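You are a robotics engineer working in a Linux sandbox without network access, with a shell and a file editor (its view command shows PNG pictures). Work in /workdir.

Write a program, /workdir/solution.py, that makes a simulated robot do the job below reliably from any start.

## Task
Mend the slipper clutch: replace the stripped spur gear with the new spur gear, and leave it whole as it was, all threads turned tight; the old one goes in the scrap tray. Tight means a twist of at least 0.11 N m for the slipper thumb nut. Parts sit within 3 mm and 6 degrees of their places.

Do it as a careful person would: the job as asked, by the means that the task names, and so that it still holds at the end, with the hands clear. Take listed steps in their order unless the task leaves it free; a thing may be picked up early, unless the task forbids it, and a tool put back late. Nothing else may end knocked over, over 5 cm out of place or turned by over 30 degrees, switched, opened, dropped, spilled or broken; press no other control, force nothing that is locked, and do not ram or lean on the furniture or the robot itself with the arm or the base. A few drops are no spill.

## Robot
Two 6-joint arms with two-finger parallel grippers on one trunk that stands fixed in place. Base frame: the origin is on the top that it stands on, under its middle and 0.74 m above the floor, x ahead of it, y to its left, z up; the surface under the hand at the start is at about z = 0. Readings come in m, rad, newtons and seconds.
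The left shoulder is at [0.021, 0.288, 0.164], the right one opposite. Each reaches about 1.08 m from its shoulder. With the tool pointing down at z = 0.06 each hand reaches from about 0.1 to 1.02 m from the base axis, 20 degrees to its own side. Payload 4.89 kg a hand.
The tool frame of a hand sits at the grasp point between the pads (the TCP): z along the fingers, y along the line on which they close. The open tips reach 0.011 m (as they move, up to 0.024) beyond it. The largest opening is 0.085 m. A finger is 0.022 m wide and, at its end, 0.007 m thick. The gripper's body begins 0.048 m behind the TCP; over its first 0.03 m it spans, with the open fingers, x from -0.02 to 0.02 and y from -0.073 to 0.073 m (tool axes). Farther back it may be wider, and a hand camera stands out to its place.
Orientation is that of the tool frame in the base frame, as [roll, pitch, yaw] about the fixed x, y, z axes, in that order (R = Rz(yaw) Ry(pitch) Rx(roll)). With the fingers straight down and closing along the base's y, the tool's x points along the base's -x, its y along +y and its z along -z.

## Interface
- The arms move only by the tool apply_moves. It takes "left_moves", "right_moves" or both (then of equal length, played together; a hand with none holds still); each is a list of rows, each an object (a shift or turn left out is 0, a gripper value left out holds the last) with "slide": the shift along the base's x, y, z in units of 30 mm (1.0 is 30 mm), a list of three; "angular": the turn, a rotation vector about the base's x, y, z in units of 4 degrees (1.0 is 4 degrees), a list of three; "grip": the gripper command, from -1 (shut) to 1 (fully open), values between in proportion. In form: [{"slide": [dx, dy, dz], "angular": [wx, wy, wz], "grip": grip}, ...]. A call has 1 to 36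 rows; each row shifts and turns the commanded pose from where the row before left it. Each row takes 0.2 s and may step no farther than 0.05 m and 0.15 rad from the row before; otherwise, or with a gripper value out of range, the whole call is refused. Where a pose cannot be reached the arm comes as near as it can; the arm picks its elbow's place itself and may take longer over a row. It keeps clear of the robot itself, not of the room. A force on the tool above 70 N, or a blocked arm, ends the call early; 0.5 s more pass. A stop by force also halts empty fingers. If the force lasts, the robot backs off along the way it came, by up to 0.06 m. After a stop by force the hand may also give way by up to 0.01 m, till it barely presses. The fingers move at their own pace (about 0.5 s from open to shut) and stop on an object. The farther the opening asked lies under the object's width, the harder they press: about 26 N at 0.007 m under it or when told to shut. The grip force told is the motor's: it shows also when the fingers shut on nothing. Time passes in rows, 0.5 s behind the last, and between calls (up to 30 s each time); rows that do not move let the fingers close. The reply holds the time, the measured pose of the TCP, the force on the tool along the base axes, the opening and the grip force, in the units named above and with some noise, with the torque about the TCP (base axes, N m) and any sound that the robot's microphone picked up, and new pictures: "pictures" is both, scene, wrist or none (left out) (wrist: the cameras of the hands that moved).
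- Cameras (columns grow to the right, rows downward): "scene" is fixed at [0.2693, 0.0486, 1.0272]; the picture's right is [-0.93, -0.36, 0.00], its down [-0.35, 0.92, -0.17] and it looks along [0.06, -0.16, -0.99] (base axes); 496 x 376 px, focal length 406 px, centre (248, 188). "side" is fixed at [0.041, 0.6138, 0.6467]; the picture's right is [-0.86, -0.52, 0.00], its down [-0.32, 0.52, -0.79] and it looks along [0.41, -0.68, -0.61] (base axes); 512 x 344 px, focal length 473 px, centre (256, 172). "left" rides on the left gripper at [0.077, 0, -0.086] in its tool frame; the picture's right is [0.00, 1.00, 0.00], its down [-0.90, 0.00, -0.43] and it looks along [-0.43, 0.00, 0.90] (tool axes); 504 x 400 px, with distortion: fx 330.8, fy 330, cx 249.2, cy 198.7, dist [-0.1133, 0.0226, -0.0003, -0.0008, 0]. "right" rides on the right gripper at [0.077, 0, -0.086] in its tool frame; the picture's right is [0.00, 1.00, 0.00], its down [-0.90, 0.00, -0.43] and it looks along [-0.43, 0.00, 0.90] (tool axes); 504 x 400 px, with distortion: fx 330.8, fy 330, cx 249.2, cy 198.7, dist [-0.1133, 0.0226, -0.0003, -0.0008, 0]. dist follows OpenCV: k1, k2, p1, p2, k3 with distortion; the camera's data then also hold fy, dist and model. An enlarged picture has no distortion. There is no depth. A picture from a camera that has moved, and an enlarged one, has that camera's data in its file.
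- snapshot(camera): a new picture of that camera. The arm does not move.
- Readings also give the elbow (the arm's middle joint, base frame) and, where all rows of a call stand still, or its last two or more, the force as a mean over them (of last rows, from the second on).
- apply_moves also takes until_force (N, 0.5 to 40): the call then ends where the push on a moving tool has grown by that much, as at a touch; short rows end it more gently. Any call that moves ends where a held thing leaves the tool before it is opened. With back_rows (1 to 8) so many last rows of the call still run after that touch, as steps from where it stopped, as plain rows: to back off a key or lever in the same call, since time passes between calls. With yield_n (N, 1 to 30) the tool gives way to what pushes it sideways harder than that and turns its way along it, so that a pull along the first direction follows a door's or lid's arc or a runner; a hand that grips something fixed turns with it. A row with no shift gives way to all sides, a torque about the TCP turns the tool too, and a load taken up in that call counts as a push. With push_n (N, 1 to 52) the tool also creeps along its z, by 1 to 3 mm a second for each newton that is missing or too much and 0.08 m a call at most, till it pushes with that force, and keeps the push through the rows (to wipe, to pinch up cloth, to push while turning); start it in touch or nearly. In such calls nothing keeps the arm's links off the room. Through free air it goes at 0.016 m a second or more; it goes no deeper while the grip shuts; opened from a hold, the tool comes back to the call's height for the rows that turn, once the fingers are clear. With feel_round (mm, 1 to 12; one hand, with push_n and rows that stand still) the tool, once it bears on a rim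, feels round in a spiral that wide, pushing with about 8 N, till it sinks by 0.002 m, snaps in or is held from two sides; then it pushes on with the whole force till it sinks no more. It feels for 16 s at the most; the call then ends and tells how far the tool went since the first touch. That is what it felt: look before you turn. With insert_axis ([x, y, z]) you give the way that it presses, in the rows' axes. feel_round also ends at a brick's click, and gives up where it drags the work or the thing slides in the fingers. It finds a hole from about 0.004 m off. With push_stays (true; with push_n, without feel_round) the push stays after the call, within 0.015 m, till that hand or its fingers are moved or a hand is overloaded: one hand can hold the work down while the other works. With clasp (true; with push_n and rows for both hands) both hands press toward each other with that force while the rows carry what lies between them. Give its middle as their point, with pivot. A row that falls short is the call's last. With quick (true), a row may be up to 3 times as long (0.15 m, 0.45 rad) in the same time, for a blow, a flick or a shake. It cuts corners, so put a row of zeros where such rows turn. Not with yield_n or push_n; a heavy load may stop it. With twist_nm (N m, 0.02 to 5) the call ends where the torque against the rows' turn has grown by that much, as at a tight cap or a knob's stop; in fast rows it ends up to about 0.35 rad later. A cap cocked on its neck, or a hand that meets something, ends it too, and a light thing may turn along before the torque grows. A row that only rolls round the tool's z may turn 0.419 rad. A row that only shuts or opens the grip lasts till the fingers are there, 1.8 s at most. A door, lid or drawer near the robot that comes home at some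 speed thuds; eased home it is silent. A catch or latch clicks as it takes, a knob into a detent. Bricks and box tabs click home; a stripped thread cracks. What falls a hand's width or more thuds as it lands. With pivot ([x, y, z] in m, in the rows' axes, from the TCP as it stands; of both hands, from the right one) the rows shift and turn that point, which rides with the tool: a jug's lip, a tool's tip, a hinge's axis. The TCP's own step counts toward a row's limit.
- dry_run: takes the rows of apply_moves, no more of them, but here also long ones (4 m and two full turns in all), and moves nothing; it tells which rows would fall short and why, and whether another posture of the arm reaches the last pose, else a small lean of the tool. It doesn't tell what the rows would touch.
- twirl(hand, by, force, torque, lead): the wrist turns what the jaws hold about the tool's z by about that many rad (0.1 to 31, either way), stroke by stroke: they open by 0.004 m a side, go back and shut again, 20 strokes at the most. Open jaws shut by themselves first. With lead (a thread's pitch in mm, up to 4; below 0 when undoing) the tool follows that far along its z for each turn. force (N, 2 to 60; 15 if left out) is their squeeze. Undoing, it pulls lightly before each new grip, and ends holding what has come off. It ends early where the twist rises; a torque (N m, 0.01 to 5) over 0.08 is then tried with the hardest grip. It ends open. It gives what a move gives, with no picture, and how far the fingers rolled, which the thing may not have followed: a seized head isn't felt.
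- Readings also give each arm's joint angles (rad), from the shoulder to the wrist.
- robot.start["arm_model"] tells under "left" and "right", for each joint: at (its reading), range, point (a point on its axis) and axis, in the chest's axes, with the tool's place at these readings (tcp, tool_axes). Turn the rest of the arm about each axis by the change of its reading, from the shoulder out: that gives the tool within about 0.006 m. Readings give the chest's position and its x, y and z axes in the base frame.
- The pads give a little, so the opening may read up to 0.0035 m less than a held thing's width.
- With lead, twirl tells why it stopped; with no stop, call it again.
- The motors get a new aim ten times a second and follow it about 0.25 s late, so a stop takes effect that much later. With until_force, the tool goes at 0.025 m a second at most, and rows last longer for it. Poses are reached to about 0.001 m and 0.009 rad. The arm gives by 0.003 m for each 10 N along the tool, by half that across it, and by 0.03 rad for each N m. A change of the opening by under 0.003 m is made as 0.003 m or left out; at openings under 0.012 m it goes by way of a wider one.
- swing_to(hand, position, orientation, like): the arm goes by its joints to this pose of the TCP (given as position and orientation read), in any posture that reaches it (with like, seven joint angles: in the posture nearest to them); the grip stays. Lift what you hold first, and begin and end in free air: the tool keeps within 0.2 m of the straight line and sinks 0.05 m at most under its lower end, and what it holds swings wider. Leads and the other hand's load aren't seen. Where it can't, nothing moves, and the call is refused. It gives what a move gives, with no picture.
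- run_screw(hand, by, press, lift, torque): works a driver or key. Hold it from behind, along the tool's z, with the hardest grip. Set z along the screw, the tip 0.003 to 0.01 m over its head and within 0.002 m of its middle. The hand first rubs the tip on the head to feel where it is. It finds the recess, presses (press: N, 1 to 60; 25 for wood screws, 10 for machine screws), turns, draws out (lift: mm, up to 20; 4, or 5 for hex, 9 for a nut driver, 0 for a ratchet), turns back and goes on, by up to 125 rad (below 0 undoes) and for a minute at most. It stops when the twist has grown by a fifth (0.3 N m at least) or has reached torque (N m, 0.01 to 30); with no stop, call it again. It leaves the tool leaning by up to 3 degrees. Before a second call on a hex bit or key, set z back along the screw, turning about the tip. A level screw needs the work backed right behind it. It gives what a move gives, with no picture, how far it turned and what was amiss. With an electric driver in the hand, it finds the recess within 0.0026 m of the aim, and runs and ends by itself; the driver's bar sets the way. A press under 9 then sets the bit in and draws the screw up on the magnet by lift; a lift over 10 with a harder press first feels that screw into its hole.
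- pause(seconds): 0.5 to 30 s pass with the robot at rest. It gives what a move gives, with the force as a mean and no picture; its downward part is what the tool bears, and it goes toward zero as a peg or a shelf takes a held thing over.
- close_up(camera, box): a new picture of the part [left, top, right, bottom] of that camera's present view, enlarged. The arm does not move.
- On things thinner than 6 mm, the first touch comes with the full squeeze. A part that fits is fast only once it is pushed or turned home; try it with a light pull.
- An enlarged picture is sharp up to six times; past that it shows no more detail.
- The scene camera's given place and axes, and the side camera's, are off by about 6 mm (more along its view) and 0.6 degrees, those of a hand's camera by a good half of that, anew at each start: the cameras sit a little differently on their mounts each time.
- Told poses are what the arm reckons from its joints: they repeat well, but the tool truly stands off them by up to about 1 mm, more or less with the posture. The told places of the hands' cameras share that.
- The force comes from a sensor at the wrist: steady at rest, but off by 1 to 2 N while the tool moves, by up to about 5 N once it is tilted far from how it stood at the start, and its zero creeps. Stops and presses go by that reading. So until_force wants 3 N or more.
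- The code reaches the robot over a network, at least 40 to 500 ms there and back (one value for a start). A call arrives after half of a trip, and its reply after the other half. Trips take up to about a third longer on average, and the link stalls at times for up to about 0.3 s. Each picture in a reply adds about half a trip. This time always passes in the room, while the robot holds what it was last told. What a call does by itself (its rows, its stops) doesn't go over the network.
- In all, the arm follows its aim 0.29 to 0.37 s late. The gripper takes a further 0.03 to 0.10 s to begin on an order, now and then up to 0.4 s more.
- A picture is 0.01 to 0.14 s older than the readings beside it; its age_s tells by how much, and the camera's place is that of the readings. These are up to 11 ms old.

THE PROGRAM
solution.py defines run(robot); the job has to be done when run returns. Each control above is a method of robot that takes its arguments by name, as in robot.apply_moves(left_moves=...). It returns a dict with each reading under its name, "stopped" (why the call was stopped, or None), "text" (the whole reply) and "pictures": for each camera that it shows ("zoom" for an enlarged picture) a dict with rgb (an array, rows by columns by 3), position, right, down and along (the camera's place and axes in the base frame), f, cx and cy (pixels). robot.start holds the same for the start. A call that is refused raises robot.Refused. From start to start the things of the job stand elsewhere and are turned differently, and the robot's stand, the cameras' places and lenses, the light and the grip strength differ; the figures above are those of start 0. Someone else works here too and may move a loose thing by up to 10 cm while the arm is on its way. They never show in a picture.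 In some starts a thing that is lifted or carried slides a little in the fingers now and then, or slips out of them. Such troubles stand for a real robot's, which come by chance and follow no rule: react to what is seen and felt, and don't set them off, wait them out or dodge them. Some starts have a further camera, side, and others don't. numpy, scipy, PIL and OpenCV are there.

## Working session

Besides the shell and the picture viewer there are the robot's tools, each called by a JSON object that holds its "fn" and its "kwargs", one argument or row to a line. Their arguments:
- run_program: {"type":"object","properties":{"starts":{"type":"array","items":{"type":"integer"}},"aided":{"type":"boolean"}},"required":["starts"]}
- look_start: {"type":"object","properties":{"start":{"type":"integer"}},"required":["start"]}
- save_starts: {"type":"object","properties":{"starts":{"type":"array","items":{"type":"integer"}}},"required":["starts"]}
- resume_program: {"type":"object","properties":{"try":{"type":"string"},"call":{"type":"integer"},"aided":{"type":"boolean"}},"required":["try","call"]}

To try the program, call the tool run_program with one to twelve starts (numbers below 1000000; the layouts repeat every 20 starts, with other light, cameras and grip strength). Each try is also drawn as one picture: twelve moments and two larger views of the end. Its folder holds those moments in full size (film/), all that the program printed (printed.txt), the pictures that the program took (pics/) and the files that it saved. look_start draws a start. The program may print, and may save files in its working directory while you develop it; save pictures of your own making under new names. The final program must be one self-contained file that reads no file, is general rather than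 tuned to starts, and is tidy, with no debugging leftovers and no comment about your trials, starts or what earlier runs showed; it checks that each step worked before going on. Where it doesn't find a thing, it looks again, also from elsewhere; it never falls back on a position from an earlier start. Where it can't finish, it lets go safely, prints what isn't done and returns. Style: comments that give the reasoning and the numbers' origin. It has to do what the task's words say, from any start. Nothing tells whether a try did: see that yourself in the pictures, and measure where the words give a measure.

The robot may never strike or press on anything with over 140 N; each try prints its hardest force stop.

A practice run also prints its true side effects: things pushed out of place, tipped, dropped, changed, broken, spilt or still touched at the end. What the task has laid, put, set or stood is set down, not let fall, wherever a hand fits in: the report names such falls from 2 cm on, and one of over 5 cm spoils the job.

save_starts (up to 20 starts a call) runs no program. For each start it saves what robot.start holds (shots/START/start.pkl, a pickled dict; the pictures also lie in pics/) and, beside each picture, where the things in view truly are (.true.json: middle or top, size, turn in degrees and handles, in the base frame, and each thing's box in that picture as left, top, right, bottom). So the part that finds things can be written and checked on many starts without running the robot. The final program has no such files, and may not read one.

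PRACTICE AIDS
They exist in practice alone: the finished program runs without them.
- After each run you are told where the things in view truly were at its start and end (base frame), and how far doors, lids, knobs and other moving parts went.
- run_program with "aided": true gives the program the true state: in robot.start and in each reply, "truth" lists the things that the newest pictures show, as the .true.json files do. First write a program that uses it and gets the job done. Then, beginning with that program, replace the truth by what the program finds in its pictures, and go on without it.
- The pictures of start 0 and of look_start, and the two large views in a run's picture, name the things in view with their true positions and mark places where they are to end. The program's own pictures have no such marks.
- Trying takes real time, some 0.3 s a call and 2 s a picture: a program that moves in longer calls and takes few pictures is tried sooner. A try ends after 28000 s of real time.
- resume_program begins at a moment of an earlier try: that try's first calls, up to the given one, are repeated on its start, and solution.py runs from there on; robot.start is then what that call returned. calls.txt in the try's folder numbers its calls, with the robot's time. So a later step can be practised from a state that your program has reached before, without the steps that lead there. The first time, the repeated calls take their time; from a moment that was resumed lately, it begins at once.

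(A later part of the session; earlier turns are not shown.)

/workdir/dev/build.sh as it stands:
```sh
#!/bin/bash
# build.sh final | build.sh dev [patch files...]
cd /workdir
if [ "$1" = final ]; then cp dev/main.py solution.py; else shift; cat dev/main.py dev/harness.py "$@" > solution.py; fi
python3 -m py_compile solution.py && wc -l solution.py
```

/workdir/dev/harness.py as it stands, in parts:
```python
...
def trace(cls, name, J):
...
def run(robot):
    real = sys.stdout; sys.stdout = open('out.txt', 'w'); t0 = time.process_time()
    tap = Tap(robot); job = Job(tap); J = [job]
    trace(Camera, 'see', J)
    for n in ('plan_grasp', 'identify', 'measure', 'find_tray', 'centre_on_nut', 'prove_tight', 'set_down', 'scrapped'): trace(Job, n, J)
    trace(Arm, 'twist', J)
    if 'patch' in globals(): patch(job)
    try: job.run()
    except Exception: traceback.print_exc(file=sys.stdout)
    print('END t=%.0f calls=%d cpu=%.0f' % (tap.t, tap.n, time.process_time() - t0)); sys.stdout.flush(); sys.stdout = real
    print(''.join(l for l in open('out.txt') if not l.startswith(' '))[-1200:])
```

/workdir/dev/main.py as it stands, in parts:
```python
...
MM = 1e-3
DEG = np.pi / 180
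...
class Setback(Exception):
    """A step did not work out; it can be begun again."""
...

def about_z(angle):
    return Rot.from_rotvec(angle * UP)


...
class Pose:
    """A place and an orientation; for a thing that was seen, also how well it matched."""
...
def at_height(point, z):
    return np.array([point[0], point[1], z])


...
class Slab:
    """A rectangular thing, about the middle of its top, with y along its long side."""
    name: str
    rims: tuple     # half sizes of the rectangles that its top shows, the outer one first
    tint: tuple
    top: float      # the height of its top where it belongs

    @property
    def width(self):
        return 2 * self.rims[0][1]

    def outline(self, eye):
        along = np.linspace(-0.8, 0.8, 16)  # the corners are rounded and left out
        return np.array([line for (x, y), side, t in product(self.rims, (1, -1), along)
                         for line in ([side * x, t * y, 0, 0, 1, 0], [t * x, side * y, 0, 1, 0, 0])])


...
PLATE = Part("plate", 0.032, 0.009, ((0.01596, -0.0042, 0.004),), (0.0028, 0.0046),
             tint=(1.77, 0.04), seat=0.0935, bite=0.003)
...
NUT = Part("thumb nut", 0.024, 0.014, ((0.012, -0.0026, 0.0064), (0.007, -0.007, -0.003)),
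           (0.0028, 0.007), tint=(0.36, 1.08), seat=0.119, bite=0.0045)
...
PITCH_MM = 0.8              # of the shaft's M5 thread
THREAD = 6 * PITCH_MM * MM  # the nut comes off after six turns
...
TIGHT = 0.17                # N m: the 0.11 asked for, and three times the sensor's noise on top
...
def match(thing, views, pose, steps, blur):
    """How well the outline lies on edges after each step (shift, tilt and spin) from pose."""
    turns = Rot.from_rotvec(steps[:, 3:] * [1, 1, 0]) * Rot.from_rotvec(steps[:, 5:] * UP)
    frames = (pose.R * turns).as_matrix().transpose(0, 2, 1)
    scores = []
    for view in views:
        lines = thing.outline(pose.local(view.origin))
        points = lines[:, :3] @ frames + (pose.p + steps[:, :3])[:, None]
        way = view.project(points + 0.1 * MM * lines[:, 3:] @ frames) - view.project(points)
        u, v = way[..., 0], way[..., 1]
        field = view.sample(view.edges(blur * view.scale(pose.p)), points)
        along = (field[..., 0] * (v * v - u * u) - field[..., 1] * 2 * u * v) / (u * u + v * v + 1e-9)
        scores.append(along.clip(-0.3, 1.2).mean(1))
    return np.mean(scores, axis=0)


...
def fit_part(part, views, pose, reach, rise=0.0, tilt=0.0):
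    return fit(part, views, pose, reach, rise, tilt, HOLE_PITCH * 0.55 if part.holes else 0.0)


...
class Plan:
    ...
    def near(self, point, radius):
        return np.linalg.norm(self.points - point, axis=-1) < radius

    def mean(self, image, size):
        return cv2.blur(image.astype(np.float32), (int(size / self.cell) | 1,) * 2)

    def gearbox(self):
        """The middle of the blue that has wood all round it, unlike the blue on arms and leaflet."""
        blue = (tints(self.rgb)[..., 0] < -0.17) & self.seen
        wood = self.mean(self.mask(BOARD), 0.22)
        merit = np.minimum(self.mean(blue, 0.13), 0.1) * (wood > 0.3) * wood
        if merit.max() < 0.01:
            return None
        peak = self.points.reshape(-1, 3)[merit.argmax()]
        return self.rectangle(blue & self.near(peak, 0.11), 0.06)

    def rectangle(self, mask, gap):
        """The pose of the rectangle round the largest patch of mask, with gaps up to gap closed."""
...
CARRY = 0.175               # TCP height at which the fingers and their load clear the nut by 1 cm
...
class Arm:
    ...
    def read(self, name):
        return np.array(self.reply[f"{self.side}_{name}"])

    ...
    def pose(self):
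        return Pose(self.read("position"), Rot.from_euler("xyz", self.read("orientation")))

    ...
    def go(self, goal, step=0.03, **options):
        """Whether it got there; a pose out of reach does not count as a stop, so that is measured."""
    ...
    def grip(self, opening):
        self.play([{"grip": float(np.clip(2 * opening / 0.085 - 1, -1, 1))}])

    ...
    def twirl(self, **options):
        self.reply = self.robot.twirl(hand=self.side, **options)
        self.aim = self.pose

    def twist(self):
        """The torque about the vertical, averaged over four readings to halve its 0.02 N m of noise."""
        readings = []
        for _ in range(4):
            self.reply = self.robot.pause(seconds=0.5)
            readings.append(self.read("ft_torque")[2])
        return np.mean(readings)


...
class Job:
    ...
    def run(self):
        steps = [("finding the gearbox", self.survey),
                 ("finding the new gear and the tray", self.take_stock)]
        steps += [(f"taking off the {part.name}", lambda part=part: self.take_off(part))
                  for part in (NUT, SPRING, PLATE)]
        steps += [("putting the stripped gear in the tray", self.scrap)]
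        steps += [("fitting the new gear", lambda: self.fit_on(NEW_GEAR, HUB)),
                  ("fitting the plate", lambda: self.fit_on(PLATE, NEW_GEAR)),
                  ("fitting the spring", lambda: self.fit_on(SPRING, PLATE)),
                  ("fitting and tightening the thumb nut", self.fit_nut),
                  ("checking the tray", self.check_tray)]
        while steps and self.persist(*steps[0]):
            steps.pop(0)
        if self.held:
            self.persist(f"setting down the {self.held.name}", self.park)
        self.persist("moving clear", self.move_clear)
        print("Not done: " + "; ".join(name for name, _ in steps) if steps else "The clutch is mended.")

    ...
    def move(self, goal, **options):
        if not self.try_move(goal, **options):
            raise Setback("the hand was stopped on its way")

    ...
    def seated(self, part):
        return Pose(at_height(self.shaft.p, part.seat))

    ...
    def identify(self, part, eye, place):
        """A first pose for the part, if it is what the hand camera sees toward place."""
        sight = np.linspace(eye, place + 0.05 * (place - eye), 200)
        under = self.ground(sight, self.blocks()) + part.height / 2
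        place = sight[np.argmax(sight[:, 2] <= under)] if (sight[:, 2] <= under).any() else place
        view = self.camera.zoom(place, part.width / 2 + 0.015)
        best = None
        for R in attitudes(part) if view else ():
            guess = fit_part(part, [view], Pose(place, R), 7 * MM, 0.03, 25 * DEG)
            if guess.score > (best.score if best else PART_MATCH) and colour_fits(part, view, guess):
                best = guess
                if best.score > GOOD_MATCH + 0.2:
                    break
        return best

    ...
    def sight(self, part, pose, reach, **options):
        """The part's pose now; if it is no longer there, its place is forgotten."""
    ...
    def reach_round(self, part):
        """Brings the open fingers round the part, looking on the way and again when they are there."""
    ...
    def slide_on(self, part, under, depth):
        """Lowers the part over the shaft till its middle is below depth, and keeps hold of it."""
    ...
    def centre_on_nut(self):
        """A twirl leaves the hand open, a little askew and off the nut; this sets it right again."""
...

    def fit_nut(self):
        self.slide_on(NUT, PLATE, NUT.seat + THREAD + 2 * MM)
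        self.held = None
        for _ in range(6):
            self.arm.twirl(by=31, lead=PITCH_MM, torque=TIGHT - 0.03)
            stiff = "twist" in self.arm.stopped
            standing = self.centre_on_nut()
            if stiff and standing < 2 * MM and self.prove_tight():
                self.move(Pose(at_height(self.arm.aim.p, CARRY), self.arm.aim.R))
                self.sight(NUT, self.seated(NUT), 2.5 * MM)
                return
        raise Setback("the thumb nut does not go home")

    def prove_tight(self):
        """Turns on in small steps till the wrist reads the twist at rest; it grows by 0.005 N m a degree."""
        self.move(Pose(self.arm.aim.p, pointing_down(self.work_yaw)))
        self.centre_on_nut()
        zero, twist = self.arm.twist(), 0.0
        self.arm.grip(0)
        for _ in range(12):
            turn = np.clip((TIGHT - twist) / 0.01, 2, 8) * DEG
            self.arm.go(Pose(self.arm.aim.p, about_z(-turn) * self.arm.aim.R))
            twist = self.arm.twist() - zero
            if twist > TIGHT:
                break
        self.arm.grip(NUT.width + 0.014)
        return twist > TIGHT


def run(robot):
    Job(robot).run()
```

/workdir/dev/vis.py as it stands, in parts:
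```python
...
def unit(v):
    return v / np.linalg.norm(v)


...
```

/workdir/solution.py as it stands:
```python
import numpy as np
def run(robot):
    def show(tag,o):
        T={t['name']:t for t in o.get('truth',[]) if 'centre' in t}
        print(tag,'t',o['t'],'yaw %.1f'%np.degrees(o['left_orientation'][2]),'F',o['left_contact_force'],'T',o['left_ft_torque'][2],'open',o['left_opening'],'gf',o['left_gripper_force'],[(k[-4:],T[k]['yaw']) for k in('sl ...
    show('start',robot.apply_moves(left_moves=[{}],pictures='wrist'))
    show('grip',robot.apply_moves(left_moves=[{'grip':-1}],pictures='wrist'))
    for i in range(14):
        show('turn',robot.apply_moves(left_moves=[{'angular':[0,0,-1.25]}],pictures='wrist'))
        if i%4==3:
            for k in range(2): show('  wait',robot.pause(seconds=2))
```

```bash
cd /workdir && cat runs/012_start2/out.txt | grep -v "twist #" | head -120; ls runs/012_start2 runs/012_start2/pics | head -40; cat dev/ds.py
```

```text
  find_tray #26 t=34  -> [   0.3 -161.6   25.9] tilt 0 yaw 0 sc 0.86
  identify #29 t=36 new gear -> [ -1.6 130.8  23. ] tilt 9 yaw 17 sc 0.30 | err [-1.3 -4.6  3. ] tilt 0
  identify #30 t=36 new gear -> [  5.3 -32.5  89.3] tilt 96 yaw -13 sc 0.25 | err [   5.6 -167.9   69.3] tilt 0
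  identify #31 t=36 new gear -> [ 8.4 44.3 73.1] tilt 73 yaw 161 sc 0.38 | err [  8.7 -91.1  53.1] tilt 0
  identify #32 t=36 new gear -> [ -13.7 -216.     9.9] tilt 62 yaw -47 sc 0.80 | err [ -13.4 -351.4  -10.1] tilt 0
  measure #43 t=60 new gear -> None
  measure #53 t=83 new gear -> [ 9.9 54.3 48.6] tilt 85 yaw 176 sc 0.46 | err [ 10.2 -81.1  28.6] tilt 0
  plan_grasp #54 t=83 thumb nut -> [  0.    0.  138.3] tilt 180 yaw 90 sc 0.00 0.0380
  see #59 t=100 thumb nut -> [  0.1  -0.  119. ] tilt 0 yaw 0 sc 0.70 | err [ 0.4 -0.4  0. ] tilt 0
  see #61 t=104 thumb nut -> [  0.4   0.2 119. ] tilt 0 yaw 0 sc 0.83 | err [ 0.7 -0.2  0. ] tilt 0
   twirl #63 t=172 -16.232 [0.3123, 0.0824, 0.1405] [0.6, -0.5, -0.4] [0.07, 0.06, -0.01] None 
  centre_on_nut #68 t=176  -> 0.0013
   twirl #69 t=250 -15.708 [0.3118, 0.082, 0.141] [0.0, -0.2, -0.3] [0.04, -0.01, 0.0] None 
  centre_on_nut #75 t=255  -> 0.0034
   twirl #76 t=286 -6.283 [0.3117, 0.0825, 0.1465] [0.1, 0.0, -0.3] [0.0, -0.01, -0.02] it has come off its thread and is still held 
  set_down #86 t=309 [ 68.3 108.4  35.3] tilt 180 yaw 90 sc 0.00 -> [ 70.3 108.6  14.3] tilt 0 yaw 151 sc 0.00
  see #87 t=309 thumb nut -> [ 70.1 107.9  16. ] tilt 0 yaw 0 sc 0.72 | err [ 0.4 -0.5  0. ] tilt 0
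  plan_grasp #88 t=309 spring -> [  0.    0.  123.3] tilt 180 yaw 90 sc 0.00 0.0280
  see #94 t=317 spring -> [ -0.8   0.  105. ] tilt 0 yaw 0 sc 0.80 | err [ 0.5 -0.3  0. ] tilt 0
  see #96 t=320 spring -> [ -0.5   0.1 105. ] tilt 0 yaw 0 sc 0.79 | err [ 0.8 -0.3  0. ] tilt 0
  set_down #110 t=344 [-39.2 110.7  33.5] tilt 180 yaw 90 sc 0.00 -> [-39.6 111.1  16. ] tilt 0 yaw 0 sc 0.00
  see #111 t=344 spring -> [-39.3 111.2  16. ] tilt 0 yaw 0 sc 0.84 | err [-0.  -0.2  0. ] tilt 0
  plan_grasp #112 t=344 plate -> [  0.    0.  113.5] tilt 180 yaw 90 sc 0.00 0.0460
  see #118 t=352 plate -> [-0.2  0.2 93.5] tilt 0 yaw 0 sc 0.69 | err [ 0.1 -0.2 -0.5] tilt 0
  see #120 t=355 plate -> [-0.1  0.3 93.5] tilt 0 yaw 0 sc 0.64 | err [ 0.2 -0.1 -0.5] tilt 0
taking off the plate: the place for the plate is not bare
  set_down #139 t=385 [-66.8 -96.1  33.7] tilt 180 yaw 90 sc 0.00 -> [-66.  -96.1  13.8] tilt 0 yaw 0 sc 0.00
  see #140 t=385 plate -> [-66.3 -96.2  13.5] tilt 0 yaw 0 sc 0.77 | err [ 0.  -0.6 -0.5] tilt 0
  plan_grasp #141 t=385 stripped gear -> [  0.    0.  102.4] tilt 180 yaw 90 sc 0.00 0.0650
  see #147 t=393 stripped gear -> [-0.3  0.1 85. ] tilt 0 yaw 18 sc 0.61 | err [-0.1 -0.2  0. ] tilt 0
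  see #149 t=397 stripped gear -> [ 0.   0.3 85. ] tilt 0 yaw 18 sc 0.58 | err [ 0.3 -0.1  0. ] tilt 0
  set_down #166 t=431 [  -2.2 -159.6   31.9] tilt 180 yaw 180 sc 0.00 -> [  -1.8 -159.7   16.4] tilt 0 yaw 107 sc 0.00
  scrapped #169 t=434  -> True
fitting the new gear: the fingers cannot get at the new gear
  identify #174 t=440 new gear -> [ -0.1 134.3  19.4] tilt 1 yaw -14 sc 0.83 | err [-0.8 -2.1 -0.6] tilt 0
  measure #185 t=452 new gear -> [  1.  135.6  19.6] tilt 0 yaw -14 sc 0.64 | err [ 0.3 -0.8 -0.4] tilt 0
  plan_grasp #186 t=452 new gear -> [  1.  135.6  36. ] tilt 180 yaw 67 sc 0.00 0.0650
  see #191 t=464 new gear -> [  1.3 135.4  19.6] tilt 0 yaw -14 sc 0.75 | err [ 0.6 -1.  -0.4] tilt 0
  see #193 t=467 new gear -> [  1.4 135.5  19.6] tilt 0 yaw -14 sc 0.74 | err [ 0.7 -0.9 -0.4] tilt 0
  see #202 t=486 hub -> [-0.1  0.1 79. ] tilt 0 yaw 0 sc 0.74
  see #204 t=487 new gear -> [ -0.7  -0.1 133.3] tilt 0 yaw 18 sc 0.70 | err [ 0.4 -0.4 -0.7] tilt 0
   apply_moves #211 t=504  [0.3125, 0.0815, 0.1009] [0.3, 0.4, 1.0] [-0.03, 0.01, 0.0] stopped in row 3 (left hand): it sank and bears again, or is held from 
  see #215 t=508 new gear -> [-0.3 -0.2 85. ] tilt 0 yaw 18 sc 0.64 | err [-0.2 -0.4  0. ] tilt 0
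  plan_grasp #216 t=508 plate -> [-66.1 -96.3  33.5] tilt 180 yaw 90 sc 0.00 0.0460
  see #221 t=517 plate -> [-65.9 -96.2  13.5] tilt 0 yaw 0 sc 0.76 | err [ 0.3 -0.5 -0.5] tilt 0
  see #223 t=520 plate -> [-65.9 -96.2  13.5] tilt 0 yaw 0 sc 0.73 | err [ 0.3 -0.5 -0.5] tilt 0
  see #234 t=540 new gear -> [-0.4  0.  85. ] tilt 0 yaw 18 sc 0.64 | err [-0.3 -0.2  0. ] tilt 0
  see #236 t=542 plate -> [ -0.1  -0.6 127.6] tilt 0 yaw -0 sc 0.69 | err [ 0.7 -1.9 -1.4] tilt 0
   apply_moves #243 t=557  [0.3125, 0.0823, 0.1141] [-0.2, 0.5, 1.6] [-0.04, -0.06, 0.01] stopped in row 3 (left hand): it sank and bears again, or is held from 
  see #247 t=561 plate -> [ 0.7  0.2 93.5] tilt 0 yaw 0 sc 0.73 | err [ 0.5 -1.1 -0.5] tilt 0
  plan_grasp #248 t=561 spring -> [-38.8 111.   34.3] tilt 180 yaw 90 sc 0.00 0.0280
  see #253 t=570 spring -> [-38.7 110.9  16. ] tilt 0 yaw 0 sc 0.83 | err [ 0.  -0.4  0. ] tilt 0
  see #255 t=574 spring -> [-38.2 111.6  16. ] tilt 0 yaw 0 sc 0.76 | err [0.5 0.4 0. ] tilt 0
  see #266 t=593 plate -> [ 0.4  0.2 93.5] tilt 0 yaw 0 sc 0.73 | err [ 0.1 -1.  -0.5] tilt 0
  see #268 t=594 spring -> [ -0.4   0.2 134.6] tilt 0 yaw 0 sc 0.66 | err [ 0.7  0.2 -0.4] tilt 1
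  see #277 t=609 spring -> [  0.6  -1.  105. ] tilt 0 yaw 0 sc 0.77 | err [0.7 0.  0. ] tilt 0
  plan_grasp #278 t=609 thumb nut -> [ 70.3 107.5  35.3] tilt 180 yaw 90 sc 0.00 0.0380
  see #283 t=618 thumb nut -> [ 71.2 107.8  16. ] tilt 0 yaw 0 sc 0.72 | err [ 0.3 -0.2  0. ] tilt 0
  see #285 t=622 thumb nut -> [ 71.1 107.5  16. ] tilt 0 yaw 0 sc 0.85 | err [ 0.2 -0.5  0. ] tilt 0
  see #296 t=641 plate -> [-0.   0.1 93.5] tilt 0 yaw 0 sc 0.65 | err [ 0.1 -0.9 -0.5] tilt 0
  see #298 t=643 thumb nut -> [ -0.4  -0.6 135. ] tilt 2 yaw -0 sc 0.67 | err [ 0.7 -0.5  0. ] tilt 2
   twirl #304 t=714 17.453 [0.3119, 0.0827, 0.1397] [-0.4, 0.3, -0.1] [-0.05, -0.07, -0.02] None 
  centre_on_nut #307 t=716  -> 0.0021
   twirl #308 t=776 15.708 [0.3116, 0.0824, 0.1386] [-0.3, 0.2, -0.1] [-0.01, -0.09, -0.02] None 
  centre_on_nut #315 t=782  -> 0.0002
   twirl #316 t=817 4.922 [0.3112, 0.0823, 0.1381] [-0.7, 0.1, -0.3] [-0.01, -0.12, -0.01] the twist at the wrist rose to the torque asked for 
  centre_on_nut #319 t=820  -> -0.0008
  centre_on_nut #323 t=824  -> -0.0008
  prove_tight #389 t=897  -> False
   twirl #390 t=909 0.0 [0.3105, 0.0821, 0.1363] [0.3, -0.3, 0.2] [0.05, 0.01, -0.03] the twist at the wrist rose to the torque asked for 
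  centre_on_nut #395 t=913  -> -0.0005
  centre_on_nut #403 t=922  -> -0.0007
  prove_tight #469 t=993  -> False
   twirl #470 t=1012 0.0 [0.311, 0.0824, 0.1378] [0.2, -0.1, 0.1] [0.04, 0.0, -0.04] the twist at the wrist rose to the torque asked for 
  centre_on_nut #477 t=1019  -> -0.0009
  centre_on_nut #485 t=1028  -> -0.0003
  prove_tight #551 t=1100  -> False
   twirl #552 t=1119 0.0 [0.3113, 0.0826, 0.1383] [0.2, 0.1, -0.4] [-0.03, 0.01, 0.0] the twist at the wrist rose to the torque asked for 
  centre_on_nut #559 t=1126  -> -0.0010
  centre_on_nut #566 t=1134  -> -0.0005
  prove_tight #587 t=1157  -> True
  see #589 t=1159 thumb nut -> [ -0.6   0.1 119. ] tilt 0 yaw 0 sc 0.83 | err [ 0.5 -0.8  0. ] tilt 0
  find_tray #593 t=1164  -> [   0.8 -162.3   26.2] tilt 0 yaw 0 sc 0.87
  scrapped #594 t=1164  -> True
The clutch is mended.
END t=1167 calls=595 cpu=48
runs/012_start2:
calls.txt
film
film.png
out.txt
pics
printed.txt
solution.py

runs/012_start2/pics:
000_left.json
000_left.png
000_right.json
000_right.png
000_scene.json
000_scene.png
000_side.json
000_side.png
004_scene.json
004_scene.png
008_left.json
008_left.png
011_zoom.json
011_zoom.png
013_zoom.json
013_zoom.png
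016_zoom.json
016_zoom.png
019_zoom.json
019_zoom.png
021_zoom.json
021_zoom.png
023_zoom.json
023_zoom.png
026_zoom.json
026_zoom.png
030_left.json
030_left.png
031_zoom.json
031_zoom.png
import pickle,glob,numpy as np
from PIL import Image, ImageDraw
def load(pat):
    out=[]
    for f in sorted(glob.glob(pat+'/log.pkl')):
        for i,e in enumerate(pickle.load(open(f,'rb'))):
            e['id']=f.split('/')[-2]+':%d'%i; out.append(e)
    return out
def sheet(ims,labels,cols,out,scale=1.0):
    w=int(max(i.shape[1] for i in ims)*scale);h=int(max(i.shape[0] for i in ims)*scale)
    W=Image.new('RGB',(w*cols,h*((len(ims)+cols-1)//cols)))
    for j,(im,l) in enumerate(zip(ims,labels)):
        im=Image.fromarray(im); im=im.resize((int(im.width*scale),int(im.height*scale)),Image.LANCZOS)
        ImageDraw.Draw(im).text((3,3),l,fill=(0,255,0)); W.paste(im,((j%cols)*w,(j//cols)*h))
    W.save(out)
NAMES={'nut':'slipper thumb nut','spring':'slipper spring','plate':'slipper plate','old':'stripped spur gear','new':'new spur gear','tray':'scrap tray'}
def overlay(view,shape,pose,col=(0,255,0)):
    import cv2
    im=view.rgb.copy()
    L=shape.outline(pose.R.inv().apply(view.origin-pose.p))
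    for u in view.project(pose.R.apply(L[:,:3])+pose.p):
        cv2.circle(im,(int(round(u[0]*16)),int(round(u[1]*16))),20,col,-1,cv2.LINE_AA,4)
    return im
```

```bash
cd /workdir && cp dev/main.py dev/main_v1.py && python3 - <<'EOF'
import re
s=open('dev/main.py').read()
def rep(a,b,n=1):
    global s
    assert s.count(a)==n,(a,s.count(a))
    s=s.replace(a,b)

rep('''    top: float      # the height of its top where it belongs

''','''    top: float      # the height of its top where it belongs
    holes: int = 0

''')
rep('''        scores.append(along.clip(-0.3, 1.2).mean(1))
''','''        # Seen edge-on, a gear's holes shrink to a line that any straight edge would match.
        facing = np.abs(frames[:, 2] @ unit(view.origin - pose.p)) if thing.holes else 1.0
        scores.append(along.clip(-0.3, 1.2).mean(1) * np.clip(4 * facing - 1, 0, 1))
''')
rep('''def about_z(angle):''','''def unit(vector):
    return vector / np.linalg.norm(vector)


def about_z(angle):''')
rep('''            peak = self.points.reshape(-1, 3)[merit.argmax()]
            merit[self.near(peak, 0.6 * part.width + 6 * MM)] = 0
            yield peak
''','''            patch = self.near(self.points.reshape(-1, 3)[merit.argmax()], 0.6 * part.width + 6 * MM)
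            middle = self.points[patch & (merit > 0.5 * merit.max())].mean(0)
            merit[patch] = 0
            yield middle
''')
rep('''            guess = fit_part(part, [view], Pose(place, R), 7 * MM, 0.03, 25 * DEG)''',
    '''            guess = fit_part(part, [view], Pose(place, R), 5 * MM + part.width / 10, 0.03, 25 * DEG)''')
rep('''    def twist(self):
        """The torque about the vertical, averaged over four readings to halve its 0.02 N m of noise."""
''','''    def resting_twist(self):
        """The torque about the vertical, averaged over four readings to halve its 0.02 N m of noise."""
''')
a=s.index('    def fit_nut(self):'); b=s.index('def run(robot):')
s=s[:a]+'''    def fit_nut(self):
        self.slide_on(NUT, PLATE, NUT.seat + THREAD + 2 * MM)
        self.held = None
        for _ in range(6):
            self.arm.twirl(by=31, lead=PITCH_MM, torque=TIGHT - 0.03)
            stiff = "twist" in self.arm.stopped
            if self.centre_on_nut() < 2 * MM and stiff:
                return
        raise Setback("the thumb nut does not go home")

    def tighten(self):
        """Turns on in small steps till the wrist reads the twist, which grows by 0.005 N m a degree.

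        It is read right after each step, since the pads creep and it fades within two seconds.
        """
        self.reach_round(NUT)
        zero, twists = self.arm.resting_twist(), [0.0]
        self.arm.grip(0)
        while len(twists) <= 8 and np.mean(twists[-2:]) < TIGHT:
            self.arm.go(Pose(self.arm.aim.p, about_z(-5 * DEG) * self.arm.aim.R))
            twists.append(self.arm.read("ft_torque")[2] - zero)
        self.arm.grip(NUT.width + 0.014)
        print('   twists', np.round(twists, 2).tolist(), zero)
        if np.mean(twists[-2:]) < TIGHT:
            raise Setback("the thumb nut is not tight yet")
        self.move(Pose(at_height(self.arm.aim.p, CARRY), self.arm.aim.R))
        self.sight(NUT, self.seated(NUT), 2.5 * MM)


'''+s[b:]
rep('''                  ("fitting and tightening the thumb nut", self.fit_nut),
''','''                  ("screwing on the thumb nut", self.fit_nut),
                  ("tightening the thumb nut", self.tighten),
''')
open('dev/main.py','w').write(s)
h=open('dev/harness.py').read()
h=h.replace("'prove_tight', ","").replace("    trace(Arm, 'twist', J)\n","")
open('dev/harness.py','w').write(h)
EOF
dev/build.sh dev
```

```text
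1298 solution.py
```

{"fn": "run_program", "kwargs": {
  "starts": [25,22,23,24],
  "aided": true
}}

```text
start 25: the program ran to its end; ended at 615 s after 283 calls; force stops 0; side effects: none; picture: runs/014_start25/film.png
truly, at the start (base frame, m): new spur gear middle [0.162, 0.217, 0.02], turned -90.0 degrees; slipper plate middle [0.162, 0.082, 0.093], turned -90.0 degrees; slipper spring middle [0.162, 0.082, 0.105], turned -90.0 degrees; slipper thumb nut middle [0.162, 0.082, 0.119], turned -90.0 degrees; stripped spur gear middle [0.162, 0.082, 0.085], turned -90.0 degrees; scrap tray top [0.162, -0.078, 0.013], turned -90.0 degrees; leaflet middle [0.451, 0.085, 0.133], turned -86.0 degrees; clamped gearbox middle [0.154, 0.078, 0.065], turned -90.0 degrees; scrap tray middle [0.162, -0.078, 0.018], turned -90.0 degrees; repair board middle [0.162, 0.082, 0.012], turned -90.0 degrees
truly, at the end (base frame, m): new spur gear middle [0.162, 0.082, 0.085], turned -90.0 degrees; slipper plate middle [0.162, 0.082, 0.094], turned -90.0 degrees; slipper spring middle [0.237, 0.049, 0.016], turned -20.0 degrees; slipper thumb nut middle [0.231, 0.175, 0.016], turned 91.0 degrees; stripped spur gear middle [0.158, -0.08, 0.016], turned 0.0 degrees; scrap tray top [0.162, -0.079, 0.013], turned -90.0 degrees; clamped gearbox middle [0.154, 0.078, 0.065], turned -90.0 degrees; leaflet middle [0.451, 0.085, 0.133], turned -86.0 degrees; repair board middle [0.162, 0.082, 0.012], turned -90.0 degrees; scrap tray middle [0.162, -0.079, 0.018], turned -90.0 degrees
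fitting the spring: the hand was stopped on its way
fitting the spring: the hand was stopped on its way
fitting the spring: the hand was stopped on its way
fitting the spring: the hand was stopped on its way
fitting the spring: the hand was stopped on its way
fitting the spring: the hand was stopped on its way
fitting the spring: the hand was stopped on its way
Not done: fitting the spring; screwing on the thumb nut; tightening the thumb nut; checking the tray
END t=615 calls=283 cpu=13

start 22: the program ran to its end; ended at 919 s after 314 calls; force stops 0; side effects: none; picture: runs/014_start22/film.png
truly, at the start (base frame, m): new spur gear middle [0.312, 0.217, 0.02], turned -90.0 degrees; slipper plate middle [0.312, 0.082, 0.093], turned -90.0 degrees; slipper spring middle [0.312, 0.082, 0.105], turned -90.0 degrees; slipper thumb nut middle [0.312, 0.082, 0.119], turned -90.0 degrees; stripped spur gear middle [0.312, 0.082, 0.085], turned -90.0 degrees; scrap tray top [0.312, -0.078, 0.013], turned -90.0 degrees; leaflet middle [0.559, 0.176, 0.133], turned -85.0 degrees; scrap tray middle [0.312, -0.078, 0.018], turned -90.0 degrees; clamped gearbox middle [0.304, 0.078, 0.065], turned -90.0 degrees; repair board middle [0.312, 0.082, 0.012], turned -90.0 degrees
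truly, at the end (base frame, m): new spur gear middle [0.312, 0.083, 0.085], turned -90.0 degrees; slipper plate middle [0.311, 0.083, 0.093], turned -90.0 degrees; slipper spring middle [0.312, 0.083, 0.105], turned -90.0 degrees; slipper thumb nut middle [0.312, 0.083, 0.119], turned 53.0 degrees; stripped spur gear middle [0.31, -0.077, 0.016], turned 0.0 degrees; scrap tray top [0.312, -0.078, 0.013], turned -90.0 degrees; clamped gearbox middle [0.304, 0.079, 0.065], turned -90.0 degrees; leaflet middle [0.559, 0.176, 0.133], turned -85.0 degrees; repair board middle [0.312, 0.082, 0.012], turned -90.0 degrees; scrap tray middle [0.312, -0.078, 0.018], turned -90.0 degrees
The clutch is mended.
END t=918 calls=314 cpu=16

start 23: the program ran to its end; ended at 812 s after 307 calls; force stops 0; side effects: none; picture: runs/014_start23/film.png
truly, at the start (base frame, m): new spur gear middle [0.212, 0.067, 0.02], turned -90.0 degrees; slipper plate middle [0.212, -0.068, 0.093], turned -90.0 degrees; slipper spring middle [0.212, -0.068, 0.105], turned -90.0 degrees; slipper thumb nut middle [0.212, -0.068, 0.119], turned -90.0 degrees; stripped spur gear middle [0.212, -0.068, 0.085], turned -90.0 degrees; scrap tray top [0.212, -0.228, 0.013], turned -90.0 degrees; leaflet middle [0.469, -0.166, 0.133], turned -97.0 degrees; scrap tray middle [0.212, -0.228, 0.018], turned -90.0 degrees
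truly, at the end (base frame, m): new spur gear middle [0.212, -0.068, 0.085], turned -90.0 degrees; slipper plate middle [0.213, -0.068, 0.093], turned -99.0 degrees; slipper spring middle [0.213, -0.067, 0.105], turned -114.0 degrees; slipper thumb nut middle [0.212, -0.068, 0.119], turned -130.0 degrees; stripped spur gear middle [0.216, -0.228, 0.016], turned 180.0 degrees; scrap tray top [0.212, -0.228, 0.013], turned -90.0 degrees; clamped gearbox middle [0.204, -0.072, 0.065], turned -90.0 degrees; leaflet middle [0.469, -0.166, 0.133], turned -97.0 degrees; repair board middle [0.212, -0.068, 0.012], turned -90.0 degrees; scrap tray middle [0.212, -0.228, 0.018], turned -90.0 degrees
The clutch is mended.
END t=812 calls=307 cpu=16

start 24: the program ran to its end; ended at 628 s after 257 calls; force stops 0; side effects: none; picture: runs/014_start24/film.png
truly, at the start (base frame, m): new spur gear middle [0.162, 0.117, 0.02], turned -90.0 degrees; slipper plate middle [0.162, -0.018, 0.093], turned -90.0 degrees; slipper thumb nut middle [0.162, -0.018, 0.119], turned -90.0 degrees; stripped spur gear middle [0.162, -0.018, 0.085], turned -90.0 degrees; scrap tray top [0.162, -0.178, 0.013], turned -90.0 degrees; leaflet middle [0.435, 0.084, 0.133], turned -103.0 degrees
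truly, at the end (base frame, m): new spur gear middle [0.162, -0.018, 0.085], turned -90.0 degrees; slipper plate middle [0.162, -0.018, 0.094], turned -90.0 degrees; slipper spring middle [0.237, -0.052, 0.016], turned 0.0 degrees; slipper thumb nut middle [0.231, 0.093, 0.016], turned -69.0 degrees; stripped spur gear middle [0.158, -0.178, 0.016], turned 8.0 degrees; scrap tray top [0.162, -0.178, 0.013], turned -90.0 degrees; clamped gearbox middle [0.154, -0.022, 0.065], turned -90.0 degrees; leaflet middle [0.435, 0.084, 0.133], turned -103.0 degrees; repair board middle [0.162, -0.018, 0.012], turned -90.0 degrees; scrap tray middle [0.162, -0.178, 0.018], turned -90.0 degrees
fitting the spring: the hand was stopped on its way
fitting the spring: the hand was stopped on its way
fitting the spring: the hand was stopped on its way
fitting the spring: the hand was stopped on its way
fitting the spring: the hand was stopped on its way
fitting the spring: the hand was stopped on its way
fitting the spring: the hand was stopped on its way
Not done: fitting the spring; screwing on the thumb nut; tightening the thumb nut; checking the tray
END t=628 calls=257 cpu=13
```

```bash
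cd /workdir && tail -50 runs/014_start25/out.txt; echo; tail -30 runs/014_start24/out.txt; echo; tail -22 runs/014_start22/out.txt; tail -22 runs/014_start23/out.txt
```

```text
  plan_grasp #77 t=274 spring -> [  0.    0.  123.3] tilt 180 yaw 90 sc 0.00 0.0280
  see #83 t=282 spring -> [ -0.1   0.3 105. ] tilt 0 yaw 0 sc 0.78 | err [0.6 0.1 0. ] tilt 0
  see #85 t=286 spring -> [  0.1   0.8 105. ] tilt 0 yaw 0 sc 0.77 | err [0.7 0.6 0. ] tilt 0
  set_down #99 t=312 [ 74.5 -33.3  33.8] tilt 180 yaw -180 sc 0.00 -> [ 74.1 -33.2  15.5] tilt 0 yaw 90 sc 0.00
  see #100 t=312 spring -> [ 74.9 -33.1  16. ] tilt 0 yaw 0 sc 0.80 | err [ 0.5 -0.3  0. ] tilt 0
  plan_grasp #101 t=312 plate -> [  0.    0.  113.5] tilt 180 yaw 90 sc 0.00 0.0460
  see #107 t=322 plate -> [ 0.2  0.2 93.5] tilt 0 yaw 0 sc 0.66 | err [ 0.8  0.1 -0.5] tilt 0
  see #109 t=326 plate -> [ 0.1  0.3 93.5] tilt 0 yaw 0 sc 0.65 | err [ 0.7  0.1 -0.5] tilt 0
  set_down #120 t=349 [ 65.6 -93.6  33.1] tilt 180 yaw 90 sc 0.00 -> [ 65.4 -92.9  13.6] tilt 0 yaw 0 sc 0.00
  see #121 t=349 plate -> [ 65.7 -92.8  13.5] tilt 0 yaw 0 sc 0.79 | err [ 0.3  0.1 -0.5] tilt 0
  plan_grasp #122 t=349 stripped gear -> [  0.    0.  102.4] tilt 180 yaw 90 sc 0.00 0.0650
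  see #128 t=358 stripped gear -> [-0.   0.5 85. ] tilt 0 yaw 18 sc 0.63 | err [0.6 0.4 0. ] tilt 0
  see #130 t=361 stripped gear -> [ 0.1  0.5 85. ] tilt 0 yaw 18 sc 0.59 | err [0.7 0.4 0. ] tilt 0
  set_down #147 t=397 [  -4.7 -160.    32.7] tilt 180 yaw -180 sc 0.00 -> [  -4.3 -161.3   16.1] tilt 0 yaw 108 sc 0.00
  scrapped #150 t=400  -> True
  plan_grasp #172 t=400 new gear -> [ -0.  133.2  35.5] tilt 175 yaw 90 sc 0.00 0.0650
  see #177 t=417 new gear -> [ -0.1 134.9  19.2] tilt 0 yaw 18 sc 0.74 | err [ 0.5 -0.3 -0.8] tilt 0
  see #179 t=420 new gear -> [  0.  134.6  19.2] tilt 0 yaw 18 sc 0.65 | err [ 0.6 -0.5 -0.8] tilt 0
  see #187 t=438 hub -> [-0.2 -0.1 79. ] tilt 0 yaw 0 sc 0.59
  see #189 t=440 new gear -> [ -0.3   0.7 132.5] tilt 0 yaw 18 sc 0.68 | err [ 0.2 -0.5 -0.5] tilt 0
  see #199 t=460 new gear -> [ 0.6  0.2 85. ] tilt 0 yaw 18 sc 0.69 | err [ 1.  -0.1  0. ] tilt 0
  plan_grasp #200 t=460 plate -> [ 65.9 -92.7  33.5] tilt 180 yaw 90 sc 0.00 0.0460
  see #205 t=470 plate -> [ 65.9 -92.9  13.5] tilt 0 yaw 0 sc 0.77 | err [ 0.3 -0.1 -0.5] tilt 0
  see #207 t=474 plate -> [ 65.9 -92.8  13.5] tilt 0 yaw 0 sc 0.77 | err [ 0.3 -0.1 -0.5] tilt 0
  see #218 t=495 new gear -> [ 0.5  0.  85. ] tilt 0 yaw -18 sc 0.67 | err [ 1.  -0.2  0. ] tilt 0
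  see #220 t=497 plate -> [ -0.3   0.1 127.9] tilt 1 yaw 0 sc 0.68 | err [ 0.7 -1.1 -1.1] tilt 0
  see #227 t=512 plate -> [ 0.   0.5 93.5] tilt 0 yaw 0 sc 0.73 | err [ 1.  -0.7 -0.5] tilt 0
  plan_grasp #228 t=512 spring -> [ 74.6 -33.1  34.3] tilt 180 yaw 158 sc 0.00 0.0280
  see #233 t=523 spring -> [ 74.8 -33.2  16. ] tilt 0 yaw 0 sc 0.81 | err [ 0.7 -0.4  0. ] tilt 0
fitting the spring: the hand was stopped on its way
  plan_grasp #236 t=529 spring -> [ 74.8 -33.2  34.3] tilt 180 yaw 158 sc 0.00 0.0280
  see #241 t=537 spring -> [ 74.7 -33.3  16. ] tilt 0 yaw 0 sc 0.81 | err [ 0.6 -0.5  0. ] tilt 0
fitting the spring: the hand was stopped on its way
  plan_grasp #244 t=543 spring -> [ 74.7 -33.3  34.3] tilt 180 yaw 158 sc 0.00 0.0280
  see #249 t=551 spring -> [ 74.7 -33.3  16. ] tilt 0 yaw 0 sc 0.81 | err [ 0.7 -0.5  0. ] tilt 0
fitting the spring: the hand was stopped on its way
  plan_grasp #252 t=557 spring -> [ 74.7 -33.3  34.3] tilt 180 yaw 158 sc 0.00 0.0280
  see #257 t=566 spring -> [ 74.8 -33.4  16. ] tilt 0 yaw 0 sc 0.81 | err [ 0.7 -0.6  0. ] tilt 0
fitting the spring: the hand was stopped on its way
  plan_grasp #260 t=571 spring -> [ 74.8 -33.4  34.3] tilt 180 yaw 158 sc 0.00 0.0280
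  see #265 t=580 spring -> [ 74.6 -33.2  16. ] tilt 0 yaw 0 sc 0.82 | err [ 0.5 -0.4  0. ] tilt 0
fitting the spring: the hand was stopped on its way
  plan_grasp #268 t=585 spring -> [ 74.6 -33.2  34.3] tilt 180 yaw 158 sc 0.00 0.0280
  see #273 t=594 spring -> [ 74.7 -33.3  16. ] tilt 0 yaw 0 sc 0.81 | err [ 0.6 -0.5  0. ] tilt 0
fitting the spring: the hand was stopped on its way
  plan_grasp #276 t=600 spring -> [ 74.7 -33.3  34.3] tilt 180 yaw 158 sc 0.00 0.0280
  see #281 t=608 spring -> [ 74.5 -33.1  16. ] tilt 0 yaw 0 sc 0.80 | err [ 0.4 -0.3  0. ] tilt 0
fitting the spring: the hand was stopped on its way
Not done: fitting the spring; screwing on the thumb nut; tightening the thumb nut; checking the tray
END t=615 calls=283 cpu=13

  see #177 t=473 new gear -> [-0.2  0.1 85. ] tilt 0 yaw 18 sc 0.68 | err [-0.3 -0.   0. ] tilt 0
  plan_grasp #178 t=473 plate -> [ 66.  185.   33.5] tilt 180 yaw 90 sc 0.00 0.0460
  see #183 t=484 plate -> [ 66.1 185.1  13.5] tilt 0 yaw 0 sc 0.81 | err [ 0.1 -0.1 -0.5] tilt 0
  see #185 t=488 plate -> [ 65.9 185.1  13.5] tilt 0 yaw 0 sc 0.77 | err [-0.1 -0.  -0.5] tilt 0
  see #192 t=505 new gear -> [-0.4  0.2 85. ] tilt 0 yaw -18 sc 0.70 | err [-0.5  0.1  0. ] tilt 0
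  see #194 t=507 plate -> [ -0.3  -0.1 129.4] tilt 0 yaw -0 sc 0.64 | err [ 0.2 -1.  -0.6] tilt 0
  see #201 t=522 plate -> [ 0.4 -0.4 93.5] tilt 0 yaw 0 sc 0.74 | err [-0.1 -0.3 -0.5] tilt 0
  plan_grasp #202 t=522 spring -> [ 75.1 -34.5  34.3] tilt 180 yaw 157 sc 0.00 0.0280
  see #207 t=533 spring -> [ 75.3 -34.4  16. ] tilt 0 yaw 0 sc 0.85 | err [-0.2 -0.3  0. ] tilt 0
fitting the spring: the hand was stopped on its way
  plan_grasp #210 t=539 spring -> [ 75.3 -34.4  34.3] tilt 180 yaw 157 sc 0.00 0.0280
  see #215 t=548 spring -> [ 75.3 -34.5  16. ] tilt 0 yaw 0 sc 0.85 | err [-0.2 -0.4  0. ] tilt 0
fitting the spring: the hand was stopped on its way
  plan_grasp #218 t=554 spring -> [ 75.3 -34.5  34.3] tilt 180 yaw 157 sc 0.00 0.0280
  see #223 t=562 spring -> [ 75.2 -34.2  16. ] tilt 0 yaw 0 sc 0.85 | err [-0.3 -0.1  0. ] tilt 0
fitting the spring: the hand was stopped on its way
  plan_grasp #226 t=568 spring -> [ 75.2 -34.2  34.3] tilt 180 yaw 157 sc 0.00 0.0280
  see #231 t=577 spring -> [ 75.4 -34.6  16. ] tilt 0 yaw 0 sc 0.85 | err [-0.1 -0.5  0. ] tilt 0
fitting the spring: the hand was stopped on its way
  plan_grasp #234 t=583 spring -> [ 75.4 -34.6  34.3] tilt 180 yaw 157 sc 0.00 0.0280
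  see #239 t=592 spring -> [ 75.3 -34.6  16. ] tilt 0 yaw 0 sc 0.84 | err [-0.1 -0.5  0. ] tilt 0
fitting the spring: the hand was stopped on its way
  plan_grasp #242 t=597 spring -> [ 75.3 -34.6  34.3] tilt 180 yaw 157 sc 0.00 0.0280
  see #247 t=606 spring -> [ 75.2 -34.4  16. ] tilt 0 yaw 0 sc 0.83 | err [-0.3 -0.3  0. ] tilt 0
fitting the spring: the hand was stopped on its way
  plan_grasp #250 t=612 spring -> [ 75.2 -34.4  34.3] tilt 180 yaw 157 sc 0.00 0.0280
  see #255 t=620 spring -> [ 75.4 -34.3  16. ] tilt 0 yaw 0 sc 0.85 | err [-0.1 -0.2  0. ] tilt 0
fitting the spring: the hand was stopped on its way
Not done: fitting the spring; screwing on the thumb nut; tightening the thumb nut; checking the tray
END t=628 calls=257 cpu=13

  see #232 t=628 spring -> [  0.2  -0.1 132.7] tilt 0 yaw -0 sc 0.62 | err [-0.3  0.1 -0.3] tilt 1
  see #238 t=642 spring -> [  0.5  -0.5 105. ] tilt 0 yaw 0 sc 0.72 | err [-0.1  0.7  0. ] tilt 0
  plan_grasp #239 t=642 thumb nut -> [ 70.4 110.   35.3] tilt 180 yaw 90 sc 0.00 0.0380
  see #244 t=654 thumb nut -> [ 70.3 110.2  16. ] tilt 0 yaw 0 sc 0.72 | err [-0.2  0.4  0. ] tilt 0
  see #246 t=658 thumb nut -> [ 70.4 109.9  16. ] tilt 0 yaw 0 sc 0.86 | err [-0.1  0.2  0. ] tilt 0
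  see #257 t=682 plate -> [-0.  -0.  93.5] tilt 0 yaw 0 sc 0.64 | err [-0.6  0.2 -0.5] tilt 0
  see #259 t=684 thumb nut -> [ -0.1   0.  135.3] tilt 0 yaw 0 sc 0.66 | err [-0.7 -0.8  0.3] tilt 0
   twirl #263 t=754 17.453 [0.3117, 0.0828, 0.1394] [0.0, 0.9, -0.6] [-0.1, 0.01, 0.04] None 
  centre_on_nut #270 t=763  -> 0.0024
   twirl #271 t=823 15.708 [0.312, 0.0826, 0.1391] [0.2, 0.9, -0.5] [-0.09, 0.01, 0.02] None 
  centre_on_nut #278 t=832  -> 0.0003
   twirl #279 t=866 4.416 [0.3117, 0.0824, 0.1379] [0.1, 1.0, -0.9] [-0.09, 0.03, 0.04] the twist at the wrist rose to the torque asked for 
  centre_on_nut #286 t=875  -> 0.0001
  plan_grasp #287 t=875 thumb nut -> [  0.1  -0.3 138.4] tilt 180 yaw 90 sc 0.00 0.0380
  see #293 t=883 thumb nut -> [ -0.1   0.  119.1] tilt 0 yaw 0 sc 0.71 | err [-0.7  0.2  0.1] tilt 0
  see #295 t=888 thumb nut -> [  0.   -0.2 119.1] tilt 0 yaw 0 sc 0.81 | err [-0.5 -0.   0.1] tilt 0
   twists [0.0, 0.14, 0.1, 0.08, 0.16, 0.25] 0.0175
  see #308 t=906 thumb nut -> [  0.3  -0.1 119. ] tilt 0 yaw 0 sc 0.82 | err [-0.3  0.1  0. ] tilt 0
  find_tray #312 t=913  -> [   0.1 -160.8   25.8] tilt 0 yaw 0 sc 0.89
  scrapped #313 t=913  -> True
The clutch is mended.
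END t=918 calls=314 cpu=16
  see #229 t=553 spring -> [  0.9   0.1 134.8] tilt 0 yaw -90 sc 0.65 | err [ 1.1 -0.1 -0.2] tilt 0
  see #235 t=565 spring -> [  0.3  -0.1 105. ] tilt 0 yaw 0 sc 0.73 | err [ 0.5 -0.2  0. ] tilt 0
  plan_grasp #236 t=565 thumb nut -> [ 69.1 109.4  35.3] tilt 180 yaw 90 sc 0.00 0.0380
  see #241 t=575 thumb nut -> [ 69.  109.2  16. ] tilt 0 yaw 0 sc 0.73 | err [0.2 0.  0. ] tilt 0
  see #243 t=579 thumb nut -> [ 69.2 109.3  16. ] tilt 0 yaw 0 sc 0.88 | err [0.4 0.1 0. ] tilt 0
  see #254 t=599 plate -> [ 0.2 -0.3 93.5] tilt 0 yaw 0 sc 0.65 | err [ 1.4  0.5 -0.5] tilt 0
  see #256 t=601 thumb nut -> [  0.5   0.4 135.1] tilt 0 yaw 0 sc 0.65 | err [ 0.9 -0.   0.1] tilt 0
   twirl #263 t=672 17.802 [0.2122, -0.0676, 0.1411] [-0.4, -0.1, 0.6] [0.03, -0.03, -0.01] None 
  centre_on_nut #266 t=674  -> 0.0021
   twirl #267 t=744 18.85 [0.2118, -0.0675, 0.1366] [0.2, 0.7, 0.5] [-0.08, 0.06, 0.0] None 
  centre_on_nut #270 t=747  -> -0.0004
   twirl #271 t=770 1.449 [0.2123, -0.0675, 0.1383] [-0.3, 0.5, 0.7] [-0.05, -0.01, -0.01] the twist at the wrist rose to the torque asked for 
  centre_on_nut #274 t=772  -> -0.0004
  plan_grasp #275 t=772 thumb nut -> [ -1.   -0.2 137.9] tilt 180 yaw 90 sc 0.00 0.0380
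  see #281 t=779 thumb nut -> [ -0.8  -0.1 118.6] tilt 0 yaw 0 sc 0.67 | err [ 0.6  0.5 -0.4] tilt 0
  see #283 t=782 thumb nut -> [ -0.5  -0.5 118.6] tilt 0 yaw 0 sc 0.81 | err [ 0.8  0.1 -0.4] tilt 0
   twists [0.0, 0.07, 0.01, 0.13, 0.12, 0.21, 0.24] 0.0025
  see #301 t=801 thumb nut -> [ -0.2   0.1 119. ] tilt 0 yaw 0 sc 0.78 | err [1.2 0.6 0. ] tilt 0
  find_tray #305 t=808  -> [  -0.4 -161.2   26.1] tilt 0 yaw 0 sc 0.88
  scrapped #306 t=808  -> True
The clutch is mended.
END t=812 calls=307 cpu=16
```

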